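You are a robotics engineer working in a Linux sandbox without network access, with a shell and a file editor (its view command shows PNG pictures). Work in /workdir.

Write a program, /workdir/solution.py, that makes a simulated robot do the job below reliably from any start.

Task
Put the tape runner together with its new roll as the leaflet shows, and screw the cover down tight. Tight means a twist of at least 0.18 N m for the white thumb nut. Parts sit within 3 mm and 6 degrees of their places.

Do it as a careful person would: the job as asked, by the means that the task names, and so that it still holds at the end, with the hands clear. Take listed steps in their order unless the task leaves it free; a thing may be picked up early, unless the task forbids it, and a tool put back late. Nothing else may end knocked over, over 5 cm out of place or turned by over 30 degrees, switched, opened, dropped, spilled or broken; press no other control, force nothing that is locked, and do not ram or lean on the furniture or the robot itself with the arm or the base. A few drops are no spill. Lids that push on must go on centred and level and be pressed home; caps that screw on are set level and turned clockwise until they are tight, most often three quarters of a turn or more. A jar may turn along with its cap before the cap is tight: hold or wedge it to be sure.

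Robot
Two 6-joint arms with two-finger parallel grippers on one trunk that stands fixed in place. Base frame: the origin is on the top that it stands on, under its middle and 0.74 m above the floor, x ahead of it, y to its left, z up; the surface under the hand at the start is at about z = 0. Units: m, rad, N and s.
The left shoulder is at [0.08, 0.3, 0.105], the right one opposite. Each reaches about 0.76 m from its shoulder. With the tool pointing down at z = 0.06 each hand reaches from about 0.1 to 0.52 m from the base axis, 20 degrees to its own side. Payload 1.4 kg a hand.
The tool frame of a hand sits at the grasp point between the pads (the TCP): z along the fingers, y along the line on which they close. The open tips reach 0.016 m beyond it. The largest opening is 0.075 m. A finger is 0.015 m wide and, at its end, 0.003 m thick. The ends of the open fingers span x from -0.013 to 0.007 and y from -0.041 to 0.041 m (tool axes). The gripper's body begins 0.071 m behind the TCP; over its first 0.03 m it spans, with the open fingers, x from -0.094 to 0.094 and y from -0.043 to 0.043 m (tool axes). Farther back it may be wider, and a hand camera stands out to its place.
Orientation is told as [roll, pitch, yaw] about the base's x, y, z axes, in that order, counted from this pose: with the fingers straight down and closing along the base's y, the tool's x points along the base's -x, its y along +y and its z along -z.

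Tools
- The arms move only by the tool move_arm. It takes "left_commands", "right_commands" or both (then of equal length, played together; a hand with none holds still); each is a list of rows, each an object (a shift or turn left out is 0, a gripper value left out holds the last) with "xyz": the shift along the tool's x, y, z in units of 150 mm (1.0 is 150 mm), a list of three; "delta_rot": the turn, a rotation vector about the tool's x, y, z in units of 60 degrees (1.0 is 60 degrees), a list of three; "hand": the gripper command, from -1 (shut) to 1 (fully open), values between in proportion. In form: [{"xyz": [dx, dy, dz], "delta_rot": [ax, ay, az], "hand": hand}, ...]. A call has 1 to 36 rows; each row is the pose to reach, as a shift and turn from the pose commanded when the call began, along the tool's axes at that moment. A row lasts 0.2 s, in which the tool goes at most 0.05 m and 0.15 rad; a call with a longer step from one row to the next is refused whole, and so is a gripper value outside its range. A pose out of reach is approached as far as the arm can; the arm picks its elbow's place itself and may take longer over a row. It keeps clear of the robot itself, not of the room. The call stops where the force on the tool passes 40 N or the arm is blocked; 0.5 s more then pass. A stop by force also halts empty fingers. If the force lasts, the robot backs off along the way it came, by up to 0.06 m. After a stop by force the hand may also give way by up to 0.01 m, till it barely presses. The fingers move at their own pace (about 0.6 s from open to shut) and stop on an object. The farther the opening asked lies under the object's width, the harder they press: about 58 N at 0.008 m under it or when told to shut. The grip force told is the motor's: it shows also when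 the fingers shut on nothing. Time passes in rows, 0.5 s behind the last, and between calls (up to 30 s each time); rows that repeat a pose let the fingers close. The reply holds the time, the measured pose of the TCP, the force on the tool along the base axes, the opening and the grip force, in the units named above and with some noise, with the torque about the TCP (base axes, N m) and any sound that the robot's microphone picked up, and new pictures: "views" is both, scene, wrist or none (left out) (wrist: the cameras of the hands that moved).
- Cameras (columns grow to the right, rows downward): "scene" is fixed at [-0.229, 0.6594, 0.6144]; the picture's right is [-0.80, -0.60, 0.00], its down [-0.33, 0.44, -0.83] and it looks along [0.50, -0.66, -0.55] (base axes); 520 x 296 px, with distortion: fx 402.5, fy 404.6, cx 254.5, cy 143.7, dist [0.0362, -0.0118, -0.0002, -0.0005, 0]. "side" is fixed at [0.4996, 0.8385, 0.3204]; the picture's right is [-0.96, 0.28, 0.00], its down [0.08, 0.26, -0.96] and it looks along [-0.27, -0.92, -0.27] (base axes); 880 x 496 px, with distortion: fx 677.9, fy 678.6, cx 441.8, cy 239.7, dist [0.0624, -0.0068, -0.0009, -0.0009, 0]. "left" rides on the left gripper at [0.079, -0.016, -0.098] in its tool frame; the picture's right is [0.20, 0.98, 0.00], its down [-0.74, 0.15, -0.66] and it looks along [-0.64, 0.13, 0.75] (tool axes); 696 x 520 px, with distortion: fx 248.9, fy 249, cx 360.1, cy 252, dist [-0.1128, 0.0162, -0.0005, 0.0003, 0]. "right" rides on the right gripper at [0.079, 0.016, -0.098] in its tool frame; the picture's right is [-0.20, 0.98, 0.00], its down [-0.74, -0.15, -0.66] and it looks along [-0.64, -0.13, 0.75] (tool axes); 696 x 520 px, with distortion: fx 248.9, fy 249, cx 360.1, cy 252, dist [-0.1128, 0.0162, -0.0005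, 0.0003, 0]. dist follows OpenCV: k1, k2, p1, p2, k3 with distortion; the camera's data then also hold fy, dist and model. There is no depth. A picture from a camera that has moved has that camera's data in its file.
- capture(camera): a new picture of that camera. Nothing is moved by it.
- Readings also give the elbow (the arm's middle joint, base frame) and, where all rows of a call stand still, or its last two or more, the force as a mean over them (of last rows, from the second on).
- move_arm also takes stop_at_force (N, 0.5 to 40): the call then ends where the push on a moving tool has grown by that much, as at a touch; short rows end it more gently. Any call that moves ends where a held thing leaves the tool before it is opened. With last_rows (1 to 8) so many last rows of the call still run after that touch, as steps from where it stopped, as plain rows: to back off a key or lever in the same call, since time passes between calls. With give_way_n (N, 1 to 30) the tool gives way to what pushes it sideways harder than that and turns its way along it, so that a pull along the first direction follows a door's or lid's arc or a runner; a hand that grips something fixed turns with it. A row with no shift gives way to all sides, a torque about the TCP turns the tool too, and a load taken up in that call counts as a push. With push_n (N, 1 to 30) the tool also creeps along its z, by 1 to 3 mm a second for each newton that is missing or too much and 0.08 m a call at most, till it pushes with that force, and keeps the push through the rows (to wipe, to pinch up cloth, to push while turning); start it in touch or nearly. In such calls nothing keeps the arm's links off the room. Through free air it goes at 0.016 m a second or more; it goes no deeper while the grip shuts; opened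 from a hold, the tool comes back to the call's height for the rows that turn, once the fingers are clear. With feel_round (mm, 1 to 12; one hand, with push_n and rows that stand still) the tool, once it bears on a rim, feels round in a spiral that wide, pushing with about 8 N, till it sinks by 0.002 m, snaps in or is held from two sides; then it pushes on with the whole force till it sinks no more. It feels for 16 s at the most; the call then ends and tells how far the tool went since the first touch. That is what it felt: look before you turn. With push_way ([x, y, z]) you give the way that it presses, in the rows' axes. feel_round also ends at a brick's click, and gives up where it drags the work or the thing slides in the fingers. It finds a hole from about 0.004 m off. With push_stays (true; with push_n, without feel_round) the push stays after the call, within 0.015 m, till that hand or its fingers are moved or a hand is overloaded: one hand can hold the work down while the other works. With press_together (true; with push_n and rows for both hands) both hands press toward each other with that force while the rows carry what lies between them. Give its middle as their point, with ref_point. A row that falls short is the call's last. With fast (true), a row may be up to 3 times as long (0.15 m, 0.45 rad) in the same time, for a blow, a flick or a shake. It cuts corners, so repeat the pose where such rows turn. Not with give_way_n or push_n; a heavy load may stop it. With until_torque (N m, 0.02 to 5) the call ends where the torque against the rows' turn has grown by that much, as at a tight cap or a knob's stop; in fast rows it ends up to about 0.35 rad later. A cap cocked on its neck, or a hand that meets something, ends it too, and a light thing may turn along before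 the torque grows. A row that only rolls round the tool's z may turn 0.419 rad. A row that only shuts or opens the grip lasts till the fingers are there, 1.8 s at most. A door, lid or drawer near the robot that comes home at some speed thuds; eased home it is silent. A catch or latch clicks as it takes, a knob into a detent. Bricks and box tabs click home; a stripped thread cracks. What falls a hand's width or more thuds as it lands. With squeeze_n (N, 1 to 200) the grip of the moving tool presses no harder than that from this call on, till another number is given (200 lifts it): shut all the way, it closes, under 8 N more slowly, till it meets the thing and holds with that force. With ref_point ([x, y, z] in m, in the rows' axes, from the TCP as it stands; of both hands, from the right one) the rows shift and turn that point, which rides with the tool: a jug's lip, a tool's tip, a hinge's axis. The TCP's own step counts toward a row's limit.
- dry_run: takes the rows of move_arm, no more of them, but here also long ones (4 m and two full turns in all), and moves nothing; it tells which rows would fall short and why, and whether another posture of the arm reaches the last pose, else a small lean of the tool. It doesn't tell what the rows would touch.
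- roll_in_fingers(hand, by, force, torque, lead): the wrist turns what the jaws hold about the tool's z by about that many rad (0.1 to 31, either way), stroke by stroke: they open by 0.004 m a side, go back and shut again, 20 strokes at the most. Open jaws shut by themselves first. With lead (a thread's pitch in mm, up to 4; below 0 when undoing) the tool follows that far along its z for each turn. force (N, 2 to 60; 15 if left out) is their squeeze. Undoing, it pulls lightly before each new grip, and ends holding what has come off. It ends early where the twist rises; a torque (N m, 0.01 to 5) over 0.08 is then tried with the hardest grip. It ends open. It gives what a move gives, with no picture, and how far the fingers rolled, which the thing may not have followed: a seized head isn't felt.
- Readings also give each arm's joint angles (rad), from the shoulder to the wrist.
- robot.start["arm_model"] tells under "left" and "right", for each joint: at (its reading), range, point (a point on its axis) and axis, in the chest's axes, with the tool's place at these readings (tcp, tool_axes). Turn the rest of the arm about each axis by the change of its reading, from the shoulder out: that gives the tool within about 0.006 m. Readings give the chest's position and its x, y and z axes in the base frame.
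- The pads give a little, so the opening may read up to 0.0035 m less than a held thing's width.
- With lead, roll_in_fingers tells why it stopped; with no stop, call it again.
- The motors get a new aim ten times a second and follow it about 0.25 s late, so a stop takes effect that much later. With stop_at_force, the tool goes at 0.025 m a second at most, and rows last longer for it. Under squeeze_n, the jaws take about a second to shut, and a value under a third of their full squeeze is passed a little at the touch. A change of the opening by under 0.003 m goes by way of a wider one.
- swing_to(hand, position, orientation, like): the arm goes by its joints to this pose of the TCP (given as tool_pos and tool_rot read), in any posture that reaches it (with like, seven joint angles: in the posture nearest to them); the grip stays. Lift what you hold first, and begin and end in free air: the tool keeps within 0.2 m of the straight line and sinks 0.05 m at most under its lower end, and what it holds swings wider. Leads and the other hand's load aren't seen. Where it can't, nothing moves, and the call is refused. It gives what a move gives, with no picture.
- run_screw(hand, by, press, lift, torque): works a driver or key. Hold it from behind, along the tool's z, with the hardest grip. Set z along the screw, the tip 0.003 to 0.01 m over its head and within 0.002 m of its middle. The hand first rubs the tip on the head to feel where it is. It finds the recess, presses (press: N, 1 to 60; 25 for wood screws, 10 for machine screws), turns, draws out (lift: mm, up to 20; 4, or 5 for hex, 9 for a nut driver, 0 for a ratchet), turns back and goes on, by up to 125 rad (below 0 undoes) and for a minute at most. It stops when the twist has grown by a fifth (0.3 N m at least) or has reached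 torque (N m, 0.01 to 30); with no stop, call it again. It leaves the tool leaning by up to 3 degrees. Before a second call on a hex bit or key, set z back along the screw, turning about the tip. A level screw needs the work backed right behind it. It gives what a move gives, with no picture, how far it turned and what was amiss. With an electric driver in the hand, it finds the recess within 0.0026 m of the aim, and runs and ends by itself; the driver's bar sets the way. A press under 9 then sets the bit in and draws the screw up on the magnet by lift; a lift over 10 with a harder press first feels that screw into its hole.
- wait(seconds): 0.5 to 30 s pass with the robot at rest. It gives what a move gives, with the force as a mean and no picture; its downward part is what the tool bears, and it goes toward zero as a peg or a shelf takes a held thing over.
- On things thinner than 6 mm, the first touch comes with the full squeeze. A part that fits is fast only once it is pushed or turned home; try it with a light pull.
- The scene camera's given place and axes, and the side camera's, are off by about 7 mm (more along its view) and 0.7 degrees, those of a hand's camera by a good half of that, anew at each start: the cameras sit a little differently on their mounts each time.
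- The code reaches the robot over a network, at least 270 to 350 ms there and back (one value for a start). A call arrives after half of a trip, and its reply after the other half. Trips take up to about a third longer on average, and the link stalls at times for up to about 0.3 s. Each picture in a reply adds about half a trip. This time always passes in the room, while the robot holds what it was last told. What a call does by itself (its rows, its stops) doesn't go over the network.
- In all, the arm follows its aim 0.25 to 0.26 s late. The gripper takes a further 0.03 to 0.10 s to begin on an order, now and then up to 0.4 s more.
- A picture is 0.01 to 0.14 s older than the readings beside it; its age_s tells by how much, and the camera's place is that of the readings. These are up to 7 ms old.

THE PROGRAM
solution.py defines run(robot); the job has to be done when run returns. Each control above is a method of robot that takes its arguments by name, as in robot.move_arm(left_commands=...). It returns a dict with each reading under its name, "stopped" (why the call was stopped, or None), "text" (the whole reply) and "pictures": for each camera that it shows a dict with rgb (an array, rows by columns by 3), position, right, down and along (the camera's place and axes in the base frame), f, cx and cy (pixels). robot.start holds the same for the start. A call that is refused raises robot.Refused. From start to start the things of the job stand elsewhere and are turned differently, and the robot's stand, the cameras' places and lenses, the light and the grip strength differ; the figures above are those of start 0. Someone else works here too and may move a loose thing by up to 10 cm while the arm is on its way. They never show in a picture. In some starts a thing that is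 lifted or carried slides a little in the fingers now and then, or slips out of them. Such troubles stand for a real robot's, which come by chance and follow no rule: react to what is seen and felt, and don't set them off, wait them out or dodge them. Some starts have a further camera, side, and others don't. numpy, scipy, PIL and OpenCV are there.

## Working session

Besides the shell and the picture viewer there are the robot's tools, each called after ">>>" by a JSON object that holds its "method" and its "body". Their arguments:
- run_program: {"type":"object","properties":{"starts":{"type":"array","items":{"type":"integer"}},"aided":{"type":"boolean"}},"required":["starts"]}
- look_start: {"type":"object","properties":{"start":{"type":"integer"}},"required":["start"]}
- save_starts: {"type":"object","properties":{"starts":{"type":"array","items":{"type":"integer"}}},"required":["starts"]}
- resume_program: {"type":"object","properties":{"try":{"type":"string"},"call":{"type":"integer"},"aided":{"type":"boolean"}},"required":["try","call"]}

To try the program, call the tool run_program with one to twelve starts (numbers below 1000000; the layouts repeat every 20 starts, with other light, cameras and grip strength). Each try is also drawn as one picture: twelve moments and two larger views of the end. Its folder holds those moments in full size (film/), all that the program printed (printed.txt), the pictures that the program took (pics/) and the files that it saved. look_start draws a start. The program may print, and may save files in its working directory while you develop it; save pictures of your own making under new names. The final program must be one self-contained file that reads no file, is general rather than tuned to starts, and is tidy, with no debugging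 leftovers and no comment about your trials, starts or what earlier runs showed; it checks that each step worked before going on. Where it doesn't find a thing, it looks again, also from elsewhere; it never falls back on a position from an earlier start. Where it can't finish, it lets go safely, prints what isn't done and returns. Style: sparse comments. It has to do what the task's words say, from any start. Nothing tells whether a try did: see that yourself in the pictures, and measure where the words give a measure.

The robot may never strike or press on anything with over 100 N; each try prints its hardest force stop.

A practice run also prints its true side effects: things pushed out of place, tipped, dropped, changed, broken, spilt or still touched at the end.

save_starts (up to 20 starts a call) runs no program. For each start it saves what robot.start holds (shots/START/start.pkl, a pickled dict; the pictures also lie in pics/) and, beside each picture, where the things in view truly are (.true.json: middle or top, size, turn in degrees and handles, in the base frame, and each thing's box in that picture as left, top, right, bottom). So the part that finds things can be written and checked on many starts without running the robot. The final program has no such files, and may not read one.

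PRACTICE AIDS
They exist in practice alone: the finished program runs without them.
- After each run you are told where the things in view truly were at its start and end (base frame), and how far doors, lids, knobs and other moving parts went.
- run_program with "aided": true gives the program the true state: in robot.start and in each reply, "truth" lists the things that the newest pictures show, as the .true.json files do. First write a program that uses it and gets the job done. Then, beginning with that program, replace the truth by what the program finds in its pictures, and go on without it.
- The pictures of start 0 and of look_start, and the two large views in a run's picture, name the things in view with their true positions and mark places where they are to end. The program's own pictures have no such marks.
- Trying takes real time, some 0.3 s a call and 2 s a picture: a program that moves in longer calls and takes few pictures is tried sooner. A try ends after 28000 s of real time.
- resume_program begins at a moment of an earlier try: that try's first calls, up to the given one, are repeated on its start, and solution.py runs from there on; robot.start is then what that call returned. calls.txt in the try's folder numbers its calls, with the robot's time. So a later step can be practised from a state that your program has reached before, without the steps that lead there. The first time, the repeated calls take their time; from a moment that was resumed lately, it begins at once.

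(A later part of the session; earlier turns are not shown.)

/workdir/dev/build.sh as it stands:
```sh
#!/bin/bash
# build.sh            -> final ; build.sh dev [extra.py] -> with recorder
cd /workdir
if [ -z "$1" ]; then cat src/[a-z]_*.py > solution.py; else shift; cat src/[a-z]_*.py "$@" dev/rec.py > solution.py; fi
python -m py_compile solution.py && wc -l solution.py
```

>>> {"method": "run_program", "body": {"starts": [343,347,353,351], "aided": true}}

```text
start 343: the program ran to its end; ended at 527 s after 302 calls; force stops 0; side effects: none; picture: runs/045_start343/film.png
truly, at the start (base frame, m): tape runner case middle [0.217, 0.188, 0.033], turned -1.0 degrees; large drive wheel middle [0.471, 0.277, 0.021], turned -107.0 degrees; small drive wheel middle [0.327, 0.079, 0.021], turned -60.0 degrees; new tape roll middle [0.339, 0.436, 0.016], turned 28.0 degrees; red winding spool middle [0.41, 0.113, 0.016], turned 86.0 degrees; black nose roller middle [0.271, -0.071, 0.018], turned 19.0 degrees; green guide roller middle [0.45, 0.146, 0.018], turned -44.0 degrees; tape runner cover middle [0.373, -0.061, 0.031], turned -86.0 degrees; white thumb nut middle [0.286, -0.193, 0.007], turned 51.0 degrees; runner project board middle [0.363, 0.214, 0.004], turned -90.0 degrees; leaflet middle [0.633, 0.186, 0.133], turned -93.0 degrees
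truly, at the end (base frame, m): tape runner case middle [0.268, 0.025, 0.033], turned -79.0 degrees; large drive wheel middle [0.277, -0.017, 0.026], turned -151.0 degrees; small drive wheel middle [0.266, 0.033, 0.026], turned -73.0 degrees; new tape roll middle [0.277, -0.018, 0.026], turned -41.0 degrees; red winding spool middle [0.266, 0.032, 0.026], turned 51.0 degrees; black nose roller middle [0.253, 0.106, 0.023], turned 44.0 degrees; green guide roller middle [0.264, 0.072, 0.023], turned -103.0 degrees; tape runner cover middle [0.267, 0.025, 0.036], turned -79.0 degrees; white thumb nut middle [0.276, -0.017, 0.057], turned 100.0 degrees; runner project board middle [0.363, 0.214, 0.004], turned -90.0 degrees; leaflet middle [0.633, 0.186, 0.133], turned -93.0 degrees
Setback: the board is not to be found.
DROP small wheel row 4/17 from [336. 149.  65.]
Setback: dropped.
The small wheel has slipped out.
DROP large wheel row 6/22 from [462. 219.  85.]
Setback: dropped.
The large wheel has slipped out.
DROP spool row 6/14 from [351.  62.  63.]
Setback: dropped.
The spool has slipped out.
DROP tape roll row 21/28 from [329.  37.  81.]
Setback: dropped.
The tape roll has slipped out.
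DROP guide roller row 9/22 from [366.  90.  69.]
Setback: dropped.
The guide roller has slipped out.
DROP thumb nut row 11/20 from [ 293. -106.   82.]
Setback: dropped.
The thumb nut has slipped out.
The tape runner is put together and its cover is screwed down tight.
calls 302 pics 111 cpu 95

start 347: the program ran to its end; ended at 577 s after 287 calls; force stops 0; side effects: none; picture: runs/045_start347/film.png
truly, at the start (base frame, m): tape runner case middle [0.282, 0.084, 0.033], turned 12.0 degrees; large drive wheel middle [0.402, 0.34, 0.017], turned -138.0 degrees; small drive wheel middle [0.22, 0.261, 0.017], turned -107.0 degrees; new tape roll middle [0.336, 0.232, 0.016], turned 131.0 degrees; red winding spool middle [0.251, 0.326, 0.012], turned -39.0 degrees; black nose roller middle [0.153, -0.316, 0.01], turned 166.0 degrees; green guide roller middle [0.366, -0.106, 0.018], turned -23.0 degrees; tape runner cover middle [0.466, -0.066, 0.031], turned 83.0 degrees; white thumb nut middle [0.251, -0.235, 0.015], turned -71.0 degrees; runner project board middle [0.37, 0.014, 0.004], turned -91.0 degrees; leaflet middle [0.635, -0.01, 0.133], turned -90.0 degrees
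truly, at the end (base frame, m): tape runner case middle [0.279, 0.03, 0.033], turned 70.0 degrees; large drive wheel middle [0.294, 0.07, 0.026], turned 171.0 degrees; small drive wheel middle [0.277, 0.023, 0.026], turned 59.0 degrees; new tape roll middle [0.295, 0.07, 0.026], turned 74.0 degrees; red winding spool middle [0.277, 0.024, 0.026], turned 150.0 degrees; black nose roller middle [0.251, -0.047, 0.023], turned -142.0 degrees; green guide roller middle [0.259, -0.012, 0.023], turned 2.0 degrees; tape runner cover middle [0.279, 0.03, 0.036], turned 70.0 degrees; white thumb nut middle [0.294, 0.07, 0.057], turned 34.0 degrees; runner project board middle [0.37, 0.014, 0.004], turned -91.0 degrees
Setback: the board is not to be found.
DROP case row 14/15 from [279.  18.  46.]
Setback: dropped.
The case has slipped out.
DROP small wheel row 10/27 from [251. 253.  98.]
Setback: dropped.
The small wheel has slipped out.
DROP large wheel row 10/29 from [389. 240.  89.]
Setback: dropped.
The large wheel has slipped out.
DROP spool row 32/34 from [278.  20.  56.]
Setback: dropped.
The spool has slipped out.
DROP tape roll row 5/15 from [334. 207.  79.]
Setback: dropped.
The tape roll has slipped out.
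DROP nose roller row 17/23 from [ 267. -102.   60.]
Setback: dropped.
The nose roller has slipped out.
DROP thumb nut row 20/22 from [294.  68.  73.]
Setback: dropped.
The thumb nut has slipped out.
The tape runner is put together and its cover is screwed down tight.
calls 287 pics 101 cpu 109

start 353: the program ran to its end; ended at 592 s after 314 calls; force stops 0; side effects: none; picture: runs/045_start353/film.png
truly, at the start (base frame, m): tape runner case middle [0.188, -0.047, 0.033], turned 159.0 degrees; large drive wheel middle [0.309, 0.181, 0.021], turned -99.0 degrees; small drive wheel middle [0.214, 0.194, 0.021], turned 92.0 degrees; new tape roll middle [0.163, 0.102, 0.013], turned -149.0 degrees; red winding spool middle [0.459, 0.201, 0.016], turned -157.0 degrees; black nose roller middle [0.32, -0.15, 0.018], turned 100.0 degrees; green guide roller middle [0.162, -0.143, 0.01], turned -142.0 degrees; tape runner cover middle [0.367, -0.277, 0.031], turned 106.0 degrees; white thumb nut middle [0.27, -0.156, 0.015], turned -115.0 degrees; runner project board middle [0.32, -0.06, 0.004], turned -90.0 degrees; leaflet middle [0.587, -0.068, 0.133], turned -88.0 degrees
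truly, at the end (base frame, m): tape runner case middle [0.258, 0.001, 0.033], turned 76.0 degrees; large drive wheel middle [0.269, 0.043, 0.026], turned -92.0 degrees; small drive wheel middle [0.257, -0.005, 0.026], turned 138.0 degrees; new tape roll middle [0.269, 0.042, 0.026], turned 152.0 degrees; red winding spool middle [0.257, -0.005, 0.026], turned 95.0 degrees; black nose roller middle [0.239, -0.079, 0.023], turned 133.0 degrees; green guide roller middle [0.243, -0.043, 0.023], turned -103.0 degrees; tape runner cover middle [0.259, 0.001, 0.036], turned 76.0 degrees; white thumb nut middle [0.269, 0.043, 0.057], turned -84.0 degrees; runner project board middle [0.32, -0.06, 0.004], turned -90.0 degrees; leaflet middle [0.592, -0.074, 0.133], turned -89.0 degrees
Setback: the board is not to be found.
DROP case row 16/19 from [281.   1.  48.]
Setback: dropped.
The case has slipped out.
DROP small wheel row 12/17 from [256. -15.  77.]
Setback: dropped.
The small wheel has slipped out.
DROP large wheel row 10/14 from [266.  36.  84.]
Setback: dropped.
The large wheel has slipped out.
DROP spool row 10/19 from [357.  51.  63.]
Setback: dropped.
The spool has slipped out.
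DROP tape roll row 4/18 from [162.  93.  84.]
Setback: dropped.
The tape roll has slipped out.
DROP guide roller row 9/17 from [217. -90.  73.]
Setback: dropped.
The guide roller has slipped out.
DROP cover row 7/14 from [ 370. -156.   72.]
Setback: dropped.
The cover has slipped out.
DROP thumb nut row 4/16 from [ 272. -163.   77.]
Setback: dropped.
The thumb nut has slipped out.
The tape runner is put together and its cover is screwed down tight.
calls 314 pics 111 cpu 127

start 351: the program ran to its end; ended at 761 s after 391 calls; force stops 0; side effects: none; picture: runs/045_start351/film.png
truly, at the start (base frame, m): tape runner case middle [0.237, 0.167, 0.033], turned 12.0 degrees; large drive wheel middle [0.427, 0.337, 0.021], turned -82.0 degrees; small drive wheel middle [0.216, 0.413, 0.018], turned 164.0 degrees; new tape roll middle [0.43, 0.22, 0.016], turned 118.0 degrees; red winding spool middle [0.364, 0.51, 0.008], turned -15.0 degrees; black nose roller middle [0.208, -0.021, 0.009], turned -92.0 degrees; green guide roller middle [0.359, 0.264, 0.018], turned 98.0 degrees; tape runner cover middle [0.445, 0.029, 0.031], turned -90.0 degrees; white thumb nut middle [0.227, -0.082, 0.015], turned -157.0 degrees; runner project board middle [0.37, 0.14, 0.004], turned -90.0 degrees; leaflet middle [0.631, 0.165, 0.133], turned -91.0 degrees
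truly, at the end (base frame, m): tape runner case middle [0.294, 0.0, 0.033], turned -59.0 degrees; large drive wheel middle [0.316, -0.038, 0.026], turned 163.0 degrees; small drive wheel middle [0.29, 0.006, 0.026], turned 162.0 degrees; new tape roll middle [0.316, -0.038, 0.026], turned 33.0 degrees; red winding spool middle [0.289, 0.006, 0.026], turned 112.0 degrees; black nose roller middle [0.252, 0.07, 0.023], turned 165.0 degrees; green guide roller middle [0.275, 0.043, 0.023], turned -122.0 degrees; tape runner cover middle [0.293, 0.0, 0.036], turned -59.0 degrees; white thumb nut middle [0.316, -0.037, 0.057], turned 179.0 degrees; runner project board middle [0.37, 0.14, 0.004], turned -90.0 degrees; leaflet middle [0.631, 0.165, 0.133], turned -91.0 degrees
Setback: the board is not to be found.
DROP case row 8/16 from [287.  67.  58.]
Setback: dropped.
The case has slipped out.
DROP small wheel row 28/29 from [293.   7.  56.]
Setback: dropped.
The small wheel has slipped out.
DROP large wheel row 23/24 from [316. -35.  78.]
Setback: dropped.
The large wheel has slipped out.
DROP spool row 26/30 from [294.   7.  62.]
Setback: dropped.
The spool has slipped out.
DROP tape roll row 5/19 from [431. 193.  80.]
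Setback: dropped.
The tape roll has slipped out.
DROP guide roller row 12/15 from [276.  43.  57.]
Setback: dropped.
The guide roller has slipped out.
DROP nose roller row 9/20 from [300. 108.  63.]
Setback: dropped.
The nose roller has slipped out.
DROP thumb nut row 10/12 from [318. -37.  74.]
Setback: dropped.
The thumb nut has slipped out.
The tape runner is put together and its cover is screwed down tight.
calls 391 pics 140 cpu 161
```

```bash
cd /workdir; dev/build.sh; cat /tmp/m1.txt /tmp/m2.txt | wc -l; cat /tmp/m1.txt /tmp/m2.txt | grep -v "OK 8 .* \[\] \[\] 0" | cut -c1-260
```

```text
2207 solution.py
108
182 FAIL 4 moves 6 stroke 0 cpu 34 [] ['there is too little room.'] 8 
```

```bash
cd /workdir; export OMP_NUM_THREADS=1; timeout 500 python dev/mock.py 182 183 v; cat /tmp/m1.txt /tmp/m2.txt | awk '{print $5}' | sort -n | uniq -c | tr '\n' ';'; cat /tmp/m1.txt /tmp/m2.txt | awk '{print $7}' | sort -n | uniq -c | tr '\n' ';'
```

```text
182 FAIL 4 moves 6 stroke 0 cpu 33 [] ['there is too little room.'] 8 
  put small wheel [213.  34.  26.] left
  put large wheel [214. -17.  26.] left
  put spool [213.  34.  25.] left
  put tape roll [214. -17.  25.] left
  put thumb nut [ 335. -300.    7.] right
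  put cover [360. 275.  31.] left
Setback: there is too little room.
Setback: there is too little room.
Setback: there is too little room.
Setback: there is too little room.
Setback: there is too little room.
Setback: there is too little room.
Setback: there is too little room.
Setback: there is too little room.

      1 6;     12 8;     59 9;     28 10;      8 11;      2 12;      1 0;    109 21;
```

View /tmp/a.png

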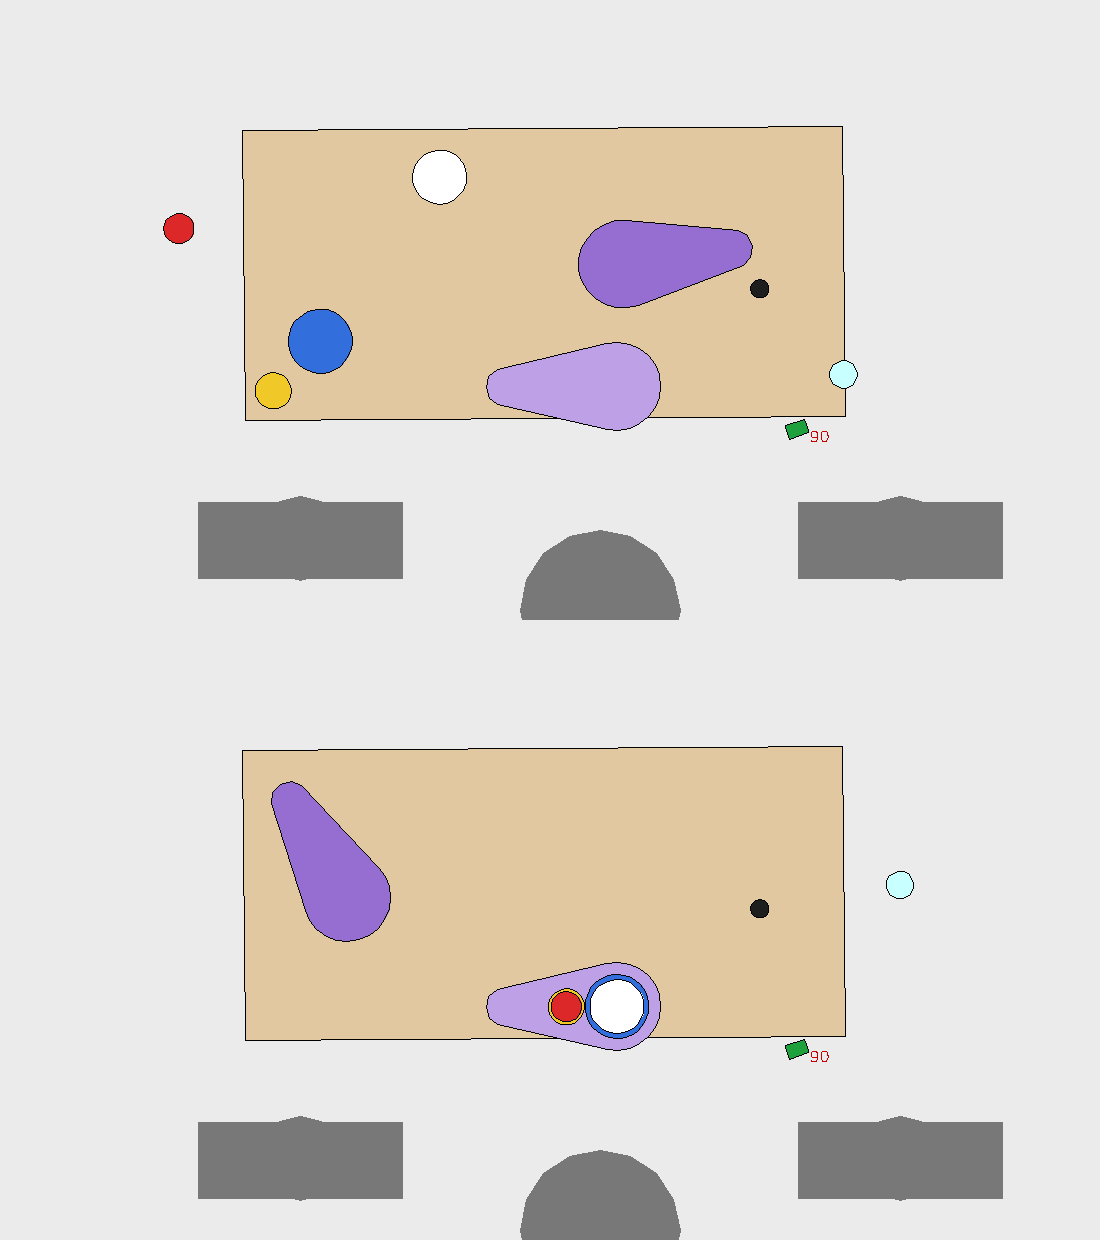

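```bash
cd /workdir; ls; wc -l solution.py src/*; pgrep -fa mock.py; wc -l /tmp/m1.txt /tmp/m2.txt; cat /tmp/m1.txt /tmp/m2.txt | grep -v "OK 8 .* \[\] \[\] 0" | cut -c1-250
```

```text
__pycache__
dev
pics
runs
shots
solution.py
src
start0
summ.py
  2207 solution.py
   232 src/a_geom.py
   252 src/b_shapes.py
   236 src/c_view.py
    94 src/d_filter.py
   212 src/e_hand.py
   320 src/f_world.py
   306 src/g_plan.py
   213 src/h_skills.py
   331 src/i_job.py
    11 src/z_run.py
  4414 total
  57 /tmp/m1.txt
  55 /tmp/m2.txt
 112 total
182 FAIL 4 moves 6 stroke 0 cpu 34 [] ['there is too little room.'] 8 
```

```bash
cd /workdir; cat dev/build.sh
```

```text
#!/bin/bash
# build.sh            -> final ; build.sh dev [extra.py] -> with recorder
cd /workdir
if [ -z "$1" ]; then cat src/[a-z]_*.py > solution.py; else shift; cat src/[a-z]_*.py "$@" dev/rec.py > solution.py; fi
python -m py_compile solution.py && wc -l solution.py
```

```bash
cd /workdir; dev/build.sh; rm -rf /tmp/src_046; cp -r src /tmp/src_046; cp solution.py /tmp/solution_046.py; grep -n "open(\|pickle\|truth\|import " solution.py; ls runs | sed 's/.*start//' | sort -n | uniq | tr '\n' ' '
```

```text
2207 solution.py
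7:from functools import partial
8:from itertools import product
9:from operator import itemgetter
11:import cv2
12:import numpy as np
13:from scipy.linalg import block_diag
14:from scipy.spatial import ConvexHull
15:from scipy.spatial.distance import cdist
16:from scipy.spatial.transform import Rotation
0 1 9 10 18 20 21 24 26 27 28 29 31 33 34 35 36 40 41 42 43 44 45 47 49 50 52 53 54 62 63 65 66 67 68 69 70 71 72 73 75 76 77 78 79 80 81 82 83 84 85 86 87 88 89 90 91 92 93 94 95 96 97 98 99 104 114 134 200 201 202 203 204 205 206 207 208 209 210 211 212 213 214 215 216 217 218 219 221 224 227 230 300 301 302 303 304 305 306 307 308 309 310 311 312 313 314 315 316 317 318 319 334 335 343 347 351 353 1006 1043 
```

>>> {"method": "run_program", "body": {"starts": [240,241,242,243,244,245,246,247,248,249,250,251]}}

```text
start 240: the program ran to its end; ended at 655 s after 328 calls; force stops 0; side effects: none; picture: runs/046_start240/film.png
truly, at the start (base frame, m): tape runner case middle [0.28, 0.048, 0.033], turned -90.0 degrees; large drive wheel middle [0.424, 0.046, 0.021], turned -133.0 degrees; small drive wheel middle [0.459, 0.333, 0.021], turned -79.0 degrees; new tape roll middle [0.21, 0.296, 0.016], turned 146.0 degrees; red winding spool middle [0.384, 0.203, 0.016], turned -56.0 degrees; black nose roller middle [0.195, -0.03, 0.018], turned 76.0 degrees; green guide roller middle [0.16, -0.185, 0.01], turned -94.0 degrees; tape runner cover middle [0.366, -0.196, 0.031], turned -122.0 degrees; white thumb nut middle [0.229, -0.09, 0.015], turned 99.0 degrees; runner project board middle [0.32, 0.04, 0.004], turned -90.0 degrees; leaflet middle [0.586, 0.045, 0.133], turned -90.0 degrees
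truly, at the end (base frame, m): tape runner case middle [0.285, 0.035, 0.033], turned -103.0 degrees; large drive wheel middle [0.276, -0.007, 0.026], turned -176.0 degrees; small drive wheel middle [0.287, 0.042, 0.026], turned -78.0 degrees; new tape roll middle [0.276, -0.007, 0.026], turned 27.0 degrees; red winding spool middle [0.287, 0.042, 0.026], turned -114.0 degrees; black nose roller middle [0.303, 0.115, 0.023], turned 62.0 degrees; green guide roller middle [0.3, 0.079, 0.023], turned -46.0 degrees; tape runner cover middle [0.286, 0.035, 0.035], turned -103.0 degrees; white thumb nut middle [0.275, -0.007, 0.051], turned 96.0 degrees; runner project board middle [0.32, 0.04, 0.004], turned -90.0 degrees
The thumb nut takes 0.32 N m more than in running down.
The tape runner is put together and its cover is screwed down tight.

start 241: the program ran to its end; ended at 693 s after 351 calls; force stops 0; side effects: none; picture: runs/046_start241/film.png
truly, at the start (base frame, m): tape runner case middle [0.212, -0.035, 0.031], turned -84.0 degrees; large drive wheel middle [0.244, 0.287, 0.021], turned -77.0 degrees; small drive wheel middle [0.337, 0.302, 0.021], turned 70.0 degrees; new tape roll middle [0.485, 0.158, 0.016], turned 4.0 degrees; red winding spool middle [0.458, 0.324, 0.016], turned 146.0 degrees; black nose roller middle [0.382, 0.171, 0.018], turned -33.0 degrees; green guide roller middle [0.456, 0.109, 0.018], turned -79.0 degrees; tape runner cover middle [0.445, -0.021, 0.031], turned -90.0 degrees; white thumb nut middle [0.164, -0.171, 0.007], turned 165.0 degrees; runner project board middle [0.37, 0.09, 0.004], turned -90.0 degrees; leaflet middle [0.633, 0.11, 0.133], turned -91.0 degrees
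truly, at the end (base frame, m): tape runner case middle [0.281, -0.029, 0.033], turned -87.0 degrees; large drive wheel middle [0.283, -0.073, 0.026], turned -165.0 degrees; small drive wheel middle [0.28, -0.022, 0.026], turned 43.0 degrees; new tape roll middle [0.284, -0.073, 0.026], turned -53.0 degrees; red winding spool middle [0.28, -0.022, 0.026], turned 89.0 degrees; black nose roller middle [0.276, 0.052, 0.023], turned -93.0 degrees; green guide roller middle [0.283, 0.018, 0.023], turned -107.0 degrees; tape runner cover middle [0.28, -0.029, 0.035], turned -87.0 degrees; white thumb nut middle [0.283, -0.073, 0.051], turned 159.0 degrees; runner project board middle [0.37, 0.089, 0.004], turned -90.0 degrees
The thumb nut takes 0.38 N m more than in running down.
The tape runner is put together and its cover is screwed down tight.

start 242: the program ran to its end; ended at 679 s after 351 calls; force stops 0; side effects: none; picture: runs/046_start242/film.png
truly, at the start (base frame, m): tape runner case middle [0.223, -0.006, 0.033], turned -47.0 degrees; large drive wheel middle [0.301, 0.399, 0.013], turned -77.0 degrees; small drive wheel middle [0.305, 0.126, 0.021], turned -55.0 degrees; new tape roll middle [0.199, 0.199, 0.012], turned -53.0 degrees; red winding spool middle [0.504, 0.148, 0.016], turned 95.0 degrees; black nose roller middle [0.234, -0.303, 0.01], turned -92.0 degrees; green guide roller middle [0.223, -0.161, 0.018], turned -169.0 degrees; tape runner cover middle [0.424, -0.2, 0.031], turned -65.0 degrees; white thumb nut middle [0.295, -0.176, 0.015], turned -114.0 degrees; runner project board middle [0.362, 0.036, 0.004], turned -91.0 degrees; leaflet middle [0.638, 0.027, 0.133], turned -89.0 degrees
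truly, at the end (base frame, m): tape runner case middle [0.293, -0.005, 0.033], turned -66.0 degrees; large drive wheel middle [0.31, -0.046, 0.026], turned -158.0 degrees; small drive wheel middle [0.29, 0.001, 0.026], turned -91.0 degrees; new tape roll middle [0.31, -0.046, 0.026], turned -103.0 degrees; red winding spool middle [0.29, 0.0, 0.026], turned 42.0 degrees; black nose roller middle [0.26, 0.069, 0.023], turned -67.0 degrees; green guide roller middle [0.279, 0.039, 0.023], turned -175.0 degrees; tape runner cover middle [0.293, -0.006, 0.035], turned -66.0 degrees; white thumb nut middle [0.311, -0.045, 0.051], turned 172.0 degrees; runner project board middle [0.362, 0.036, 0.004], turned -91.0 degrees
The thumb nut takes 0.36 N m more than in running down.
The tape runner is put together and its cover is screwed down tight.

start 243: the program ran to its end; ended at 727 s after 377 calls; force stops 0; side effects: none; picture: runs/046_start243/film.png
truly, at the start (base frame, m): tape runner case middle [0.217, 0.188, 0.033], turned -1.0 degrees; large drive wheel middle [0.471, 0.277, 0.021], turned -107.0 degrees; small drive wheel middle [0.327, 0.079, 0.021], turned -60.0 degrees; new tape roll middle [0.339, 0.436, 0.016], turned 28.0 degrees; red winding spool middle [0.41, 0.113, 0.016], turned 86.0 degrees; black nose roller middle [0.271, -0.071, 0.018], turned 19.0 degrees; green guide roller middle [0.45, 0.146, 0.018], turned -44.0 degrees; tape runner cover middle [0.373, -0.061, 0.031], turned -86.0 degrees; white thumb nut middle [0.286, -0.193, 0.007], turned 51.0 degrees; runner project board middle [0.363, 0.214, 0.004], turned -90.0 degrees; leaflet middle [0.633, 0.186, 0.133], turned -93.0 degrees
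truly, at the end (base frame, m): tape runner case middle [0.268, 0.045, 0.033], turned -82.0 degrees; large drive wheel middle [0.275, 0.002, 0.026], turned -145.0 degrees; small drive wheel middle [0.268, 0.052, 0.026], turned -67.0 degrees; new tape roll middle [0.275, 0.002, 0.026], turned -39.0 degrees; red winding spool middle [0.268, 0.052, 0.026], turned 63.0 degrees; black nose roller middle [0.257, 0.126, 0.023], turned 15.0 degrees; green guide roller middle [0.266, 0.092, 0.023], turned -140.0 degrees; tape runner cover middle [0.269, 0.044, 0.035], turned -82.0 degrees; white thumb nut middle [0.275, 0.002, 0.051], turned 54.0 degrees; runner project board middle [0.363, 0.214, 0.004], turned -90.0 degrees; leaflet middle [0.633, 0.186, 0.133], turned -93.0 degrees
Setback: the left hand was stopped: stopped in row 11 (left hand): the held thing left the tool; the commanded pose is now the measured one.
The large wheel has slipped out.
The thumb nut takes 0.36 N m more than in running down.
The tape runner is put together and its cover is screwed down tight.

start 244: the program ran to its end; ended at 774 s after 384 calls; force stops 0; side effects: none; picture: runs/046_start244/film.png
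truly, at the start (base frame, m): tape runner case middle [0.266, 0.128, 0.033], turned -76.0 degrees; large drive wheel middle [0.28, 0.339, 0.021], turned -73.0 degrees; small drive wheel middle [0.243, 0.266, 0.021], turned 88.0 degrees; new tape roll middle [0.251, 0.445, 0.013], turned -77.0 degrees; red winding spool middle [0.372, 0.485, 0.008], turned 48.0 degrees; black nose roller middle [0.2, -0.034, 0.009], turned -100.0 degrees; green guide roller middle [0.429, 0.138, 0.018], turned -77.0 degrees; tape runner cover middle [0.446, 0.018, 0.031], turned -91.0 degrees; white thumb nut middle [0.22, 0.0, 0.012], turned -124.0 degrees; runner project board middle [0.372, 0.13, 0.004], turned -91.0 degrees; leaflet middle [0.639, 0.172, 0.133], turned -92.0 degrees
truly, at the end (base frame, m): tape runner case middle [0.263, 0.129, 0.033], turned -80.0 degrees; large drive wheel middle [0.271, 0.086, 0.026], turned 163.0 degrees; small drive wheel middle [0.262, 0.136, 0.026], turned 24.0 degrees; new tape roll middle [0.271, 0.086, 0.026], turned 98.0 degrees; red winding spool middle [0.262, 0.135, 0.026], turned -121.0 degrees; black nose roller middle [0.249, 0.209, 0.023], turned -85.0 degrees; green guide roller middle [0.26, 0.176, 0.023], turned -111.0 degrees; tape runner cover middle [0.264, 0.129, 0.035], turned -80.0 degrees; white thumb nut middle [0.271, 0.087, 0.051], turned 63.0 degrees; runner project board middle [0.371, 0.131, 0.004], turned -91.0 degrees; leaflet middle [0.639, 0.172, 0.133], turned -92.0 degrees
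Setback: the case is not gripped squarely.
Setback: the case is not gripped squarely.
Setback: the case is not gripped squarely.
The thumb nut takes 0.40 N m more than in running down.
The tape runner is put together and its cover is screwed down tight.

start 245: the program ran to its end; ended at 670 s after 340 calls; force stops 0; side effects: none; picture: runs/046_start245/film.png
truly, at the start (base frame, m): tape runner case middle [0.207, 0.072, 0.033], turned -6.0 degrees; large drive wheel middle [0.209, 0.26, 0.021], turned 115.0 degrees; small drive wheel middle [0.423, 0.232, 0.021], turned -145.0 degrees; new tape roll middle [0.281, 0.41, 0.008], turned -27.0 degrees; red winding spool middle [0.395, 0.112, 0.016], turned -145.0 degrees; black nose roller middle [0.174, -0.205, 0.018], turned -169.0 degrees; green guide roller middle [0.362, -0.236, 0.018], turned 76.0 degrees; tape runner cover middle [0.378, -0.075, 0.031], turned -74.0 degrees; white thumb nut middle [0.252, -0.097, 0.015], turned 80.0 degrees; runner project board middle [0.321, 0.019, 0.004], turned -91.0 degrees; leaflet middle [0.585, 0.04, 0.133], turned -90.0 degrees
truly, at the end (base frame, m): tape runner case middle [0.236, 0.004, 0.033], turned -93.0 degrees; large drive wheel middle [0.234, -0.04, 0.026], turned -23.0 degrees; small drive wheel middle [0.237, 0.011, 0.026], turned 153.0 degrees; new tape roll middle [0.234, -0.04, 0.026], turned -150.0 degrees; red winding spool middle [0.236, 0.012, 0.026], turned 168.0 degrees; black nose roller middle [0.24, 0.085, 0.023], turned -93.0 degrees; green guide roller middle [0.243, 0.05, 0.023], turned 110.0 degrees; tape runner cover middle [0.236, 0.003, 0.035], turned -93.0 degrees; white thumb nut middle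 [0.234, -0.039, 0.051], turned -3.0 degrees; runner project board middle [0.321, 0.019, 0.004], turned -91.0 degrees
The thumb nut takes 0.34 N m more than in running down.
The tape runner is put together and its cover is screwed down tight.

start 246: the program ran to its end; ended at 707 s after 352 calls; force stops 0; side effects: none; picture: runs/046_start246/film.png
truly, at the start (base frame, m): tape runner case middle [0.205, 0.052, 0.031], turned 8.0 degrees; large drive wheel middle [0.366, 0.253, 0.021], turned -118.0 degrees; small drive wheel middle [0.501, -0.164, 0.021], turned 169.0 degrees; new tape roll middle [0.244, 0.239, 0.016], turned 46.0 degrees; red winding spool middle [0.426, 0.163, 0.016], turned -70.0 degrees; black nose roller middle [0.348, -0.066, 0.018], turned 1.0 degrees; green guide roller middle [0.385, -0.2, 0.018], turned -50.0 degrees; tape runner cover middle [0.315, -0.347, 0.023], turned -8.0 degrees; white thumb nut middle [0.3, -0.113, 0.015], turned -128.0 degrees; runner project board middle [0.375, 0.0, 0.004], turned -90.0 degrees; leaflet middle [0.635, -0.01, 0.133], turned -90.0 degrees
truly, at the end (base frame, m): tape runner case middle [0.272, 0.022, 0.033], turned 40.0 degrees; large drive wheel middle [0.306, 0.05, 0.026], turned -153.0 degrees; small drive wheel middle [0.267, 0.017, 0.026], turned 179.0 degrees; new tape roll middle [0.305, 0.05, 0.026], turned -63.0 degrees; red winding spool middle [0.267, 0.017, 0.026], turned -121.0 degrees; black nose roller middle [0.21, -0.031, 0.023], turned 11.0 degrees; green guide roller middle [0.233, -0.004, 0.023], turned -38.0 degrees; tape runner cover middle [0.273, 0.022, 0.035], turned 40.0 degrees; white thumb nut middle [0.305, 0.05, 0.051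], turned -170.0 degrees; runner project board middle [0.375, 0.0, 0.004], turned -90.0 degrees
The thumb nut takes 0.34 N m more than in running down.
The tape runner is put together and its cover is screwed down tight.

start 247: the program ran to its end; ended at 710 s after 358 calls; force stops 0; side effects: none; picture: runs/046_start247/film.png
truly, at the start (base frame, m): tape runner case middle [0.282, 0.084, 0.033], turned 12.0 degrees; large drive wheel middle [0.402, 0.34, 0.017], turned -138.0 degrees; small drive wheel middle [0.22, 0.261, 0.017], turned -107.0 degrees; new tape roll middle [0.336, 0.232, 0.016], turned 131.0 degrees; red winding spool middle [0.251, 0.326, 0.012], turned -39.0 degrees; black nose roller middle [0.153, -0.316, 0.01], turned 166.0 degrees; green guide roller middle [0.366, -0.106, 0.018], turned -23.0 degrees; tape runner cover middle [0.466, -0.066, 0.031], turned 83.0 degrees; white thumb nut middle [0.251, -0.235, 0.015], turned -71.0 degrees; runner project board middle [0.37, 0.014, 0.004], turned -91.0 degrees; leaflet middle [0.635, -0.01, 0.133], turned -90.0 degrees
truly, at the end (base frame, m): tape runner case middle [0.259, 0.027, 0.033], turned 62.0 degrees; large drive wheel middle [0.28, 0.064, 0.026], turned 61.0 degrees; small drive wheel middle [0.256, 0.021, 0.026], turned 119.0 degrees; new tape roll middle [0.28, 0.065, 0.026], turned 75.0 degrees; red winding spool middle [0.256, 0.021, 0.026], turned 126.0 degrees; black nose roller middle [0.221, -0.045, 0.023], turned -177.0 degrees; green guide roller middle [0.232, -0.012, 0.023], turned -20.0 degrees; tape runner cover middle [0.259, 0.026, 0.035], turned 62.0 degrees; white thumb nut middle [0.28, 0.065, 0.051], turned -53.0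 degrees; runner project board middle [0.37, 0.014, 0.004], turned -91.0 degrees
The thumb nut takes 0.33 N m more than in running down.
The tape runner is put together and its cover is screwed down tight.

start 248: the program ran to its end; ended at 667 s after 338 calls; force stops 0; side effects: none; picture: runs/046_start248/film.png
truly, at the start (base frame, m): tape runner case middle [0.212, -0.008, 0.032], turned 18.0 degrees; large drive wheel middle [0.399, 0.293, 0.02], turned 60.0 degrees; small drive wheel middle [0.412, -0.041, 0.021], turned 178.0 degrees; new tape roll middle [0.357, 0.161, 0.016], turned -16.0 degrees; red winding spool middle [0.229, 0.178, 0.016], turned -121.0 degrees; black nose roller middle [0.47, 0.054, 0.018], turned 67.0 degrees; green guide roller middle [0.429, -0.116, 0.018], turned -132.0 degrees; tape runner cover middle [0.359, -0.35, 0.028], turned -142.0 degrees; white thumb nut middle [0.182, -0.142, 0.007], turned 5.0 degrees; runner project board middle [0.37, -0.01, 0.004], turned -90.0 degrees; leaflet middle [0.636, -0.018, 0.133], turned -91.0 degrees
truly, at the end (base frame, m): tape runner case middle [0.275, -0.028, 0.033], turned -91.0 degrees; large drive wheel middle [0.275, -0.072, 0.026], turned -61.0 degrees; small drive wheel middle [0.275, -0.021, 0.026], turned -168.0 degrees; new tape roll middle [0.275, -0.072, 0.026], turned -62.0 degrees; red winding spool middle [0.275, -0.021, 0.026], turned -138.0 degrees; black nose roller middle [0.277, 0.054, 0.023], turned 19.0 degrees; green guide roller middle [0.281, 0.018, 0.023], turned -117.0 degrees; tape runner cover middle [0.275, -0.029, 0.035], turned -91.0 degrees; white thumb nut middle [0.275, -0.071, 0.051], turned -25.0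 degrees; runner project board middle [0.37, -0.01, 0.004], turned -90.0 degrees
The thumb nut takes 0.38 N m more than in running down.
The tape runner is put together and its cover is screwed down tight.

start 249: the program ran to its end; ended at 704 s after 347 calls; force stops 0; side effects: none; picture: runs/046_start249/film.png
truly, at the start (base frame, m): tape runner case middle [0.225, 0.055, 0.033], turned 15.0 degrees; large drive wheel middle [0.434, 0.206, 0.021], turned 4.0 degrees; small drive wheel middle [0.357, 0.191, 0.021], turned 5.0 degrees; new tape roll middle [0.242, 0.289, 0.016], turned 24.0 degrees; red winding spool middle [0.33, 0.245, 0.016], turned -132.0 degrees; black nose roller middle [0.271, 0.172, 0.018], turned 39.0 degrees; green guide roller middle [0.427, -0.113, 0.018], turned -13.0 degrees; tape runner cover middle [0.439, 0.014, 0.031], turned 75.0 degrees; white thumb nut middle [0.223, -0.218, 0.012], turned 7.0 degrees; runner project board middle [0.363, 0.088, 0.004], turned -88.0 degrees; leaflet middle [0.632, 0.108, 0.133], turned -90.0 degrees
truly, at the end (base frame, m): tape runner case middle [0.284, 0.011, 0.033], turned 54.0 degrees; large drive wheel middle [0.31, 0.046, 0.026], turned -33.0 degrees; small drive wheel middle [0.281, 0.005, 0.026], turned -31.0 degrees; new tape roll middle [0.31, 0.045, 0.026], turned -87.0 degrees; red winding spool middle [0.281, 0.006, 0.026], turned 162.0 degrees; black nose roller middle [0.237, -0.055, 0.023], turned -71.0 degrees; green guide roller middle [0.253, -0.024, 0.023], turned 11.0 degrees; tape runner cover middle [0.285, 0.011, 0.035], turned 54.0 degrees; white thumb nut middle [0.31, 0.046, 0.051], turned -92.0 degrees; runner project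 board middle [0.363, 0.088, 0.004], turned -88.0 degrees
The thumb nut takes 0.35 N m more than in running down.
The tape runner is put together and its cover is screwed down tight.

start 250: the program ran to its end; ended at 862 s after 454 calls; force stops 0; side effects: none; picture: runs/046_start250/film.png
truly, at the start (base frame, m): tape runner case middle [0.236, 0.106, 0.033], turned -110.0 degrees; large drive wheel middle [0.36, 0.194, 0.021], turned -94.0 degrees; small drive wheel middle [0.247, 0.305, 0.021], turned 7.0 degrees; new tape roll middle [0.421, 0.317, 0.016], turned 166.0 degrees; red winding spool middle [0.462, 0.19, 0.016], turned -79.0 degrees; black nose roller middle [0.3, -0.208, 0.018], turned -72.0 degrees; green guide roller middle [0.474, -0.256, 0.01], turned 103.0 degrees; tape runner cover middle [0.419, -0.082, 0.031], turned 171.0 degrees; white thumb nut middle [0.269, -0.067, 0.015], turned -105.0 degrees; runner project board middle [0.37, 0.09, 0.004], turned -90.0 degrees; leaflet middle [0.641, 0.048, 0.133], turned -89.0 degrees
truly, at the end (base frame, m): tape runner case middle [0.313, 0.061, 0.033], turned 134.0 degrees; large drive wheel middle [0.283, 0.093, 0.026], turned -125.0 degrees; small drive wheel middle [0.318, 0.057, 0.026], turned -34.0 degrees; new tape roll middle [0.283, 0.092, 0.026], turned 134.0 degrees; red winding spool middle [0.318, 0.057, 0.026], turned -156.0 degrees; black nose roller middle [0.37, 0.003, 0.023], turned -58.0 degrees; tape runner cover middle [0.313, 0.061, 0.035], turned 134.0 degrees; white thumb nut middle [0.283, 0.093, 0.051], turned -126.0 degrees; runner project board middle [0.37, 0.09, 0.004], turned -90.0 degrees
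Setback: the left hand was stopped: stopped in row 14 (left hand): the held thing left the tool; the commanded pose is now the measured one.
The small wheel has slipped out.
Setback: the case is not in sight.
Setback: the case is not in sight.
The thumb nut takes 0.34 N m more than in running down.
The tape runner is put together and its cover is screwed down tight.

start 251: the program ran to its end; ended at 751 s after 385 calls; force stops 0; side effects: none; picture: runs/046_start251/film.png
truly, at the start (base frame, m): tape runner case middle [0.237, 0.167, 0.033], turned 12.0 degrees; large drive wheel middle [0.427, 0.337, 0.021], turned -82.0 degrees; small drive wheel middle [0.216, 0.413, 0.018], turned 164.0 degrees; new tape roll middle [0.43, 0.22, 0.016], turned 118.0 degrees; red winding spool middle [0.364, 0.51, 0.008], turned -15.0 degrees; black nose roller middle [0.208, -0.021, 0.009], turned -92.0 degrees; green guide roller middle [0.359, 0.264, 0.018], turned 98.0 degrees; tape runner cover middle [0.445, 0.029, 0.031], turned -90.0 degrees; white thumb nut middle [0.227, -0.082, 0.015], turned -157.0 degrees; runner project board middle [0.37, 0.14, 0.004], turned -90.0 degrees; leaflet middle [0.631, 0.165, 0.133], turned -91.0 degrees
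truly, at the end (base frame, m): tape runner case middle [0.283, -0.001, 0.033], turned -63.0 degrees; large drive wheel middle [0.302, -0.04, 0.026], turned -145.0 degrees; small drive wheel middle [0.279, 0.006, 0.026], turned 102.0 degrees; new tape roll middle [0.302, -0.04, 0.026], turned 85.0 degrees; red winding spool middle [0.279, 0.006, 0.026], turned -138.0 degrees; black nose roller middle [0.246, 0.072, 0.023], turned 88.0 degrees; green guide roller middle [0.266, 0.043, 0.023], turned 49.0 degrees; tape runner cover middle [0.283, -0.002, 0.035], turned -63.0 degrees; white thumb nut middle [0.303, -0.04, 0.051], turned 167.0 degrees; runner project board middle [0.37, 0.14, 0.004], turned -90.0 degrees; leaflet middle [0.631, 0.165, 0.133], turned -91.0 degrees
Setback: the cover is no longer where it was.
The thumb nut takes 0.36 N m more than in running down.
The tape runner is put together and its cover is screwed down tight.
```

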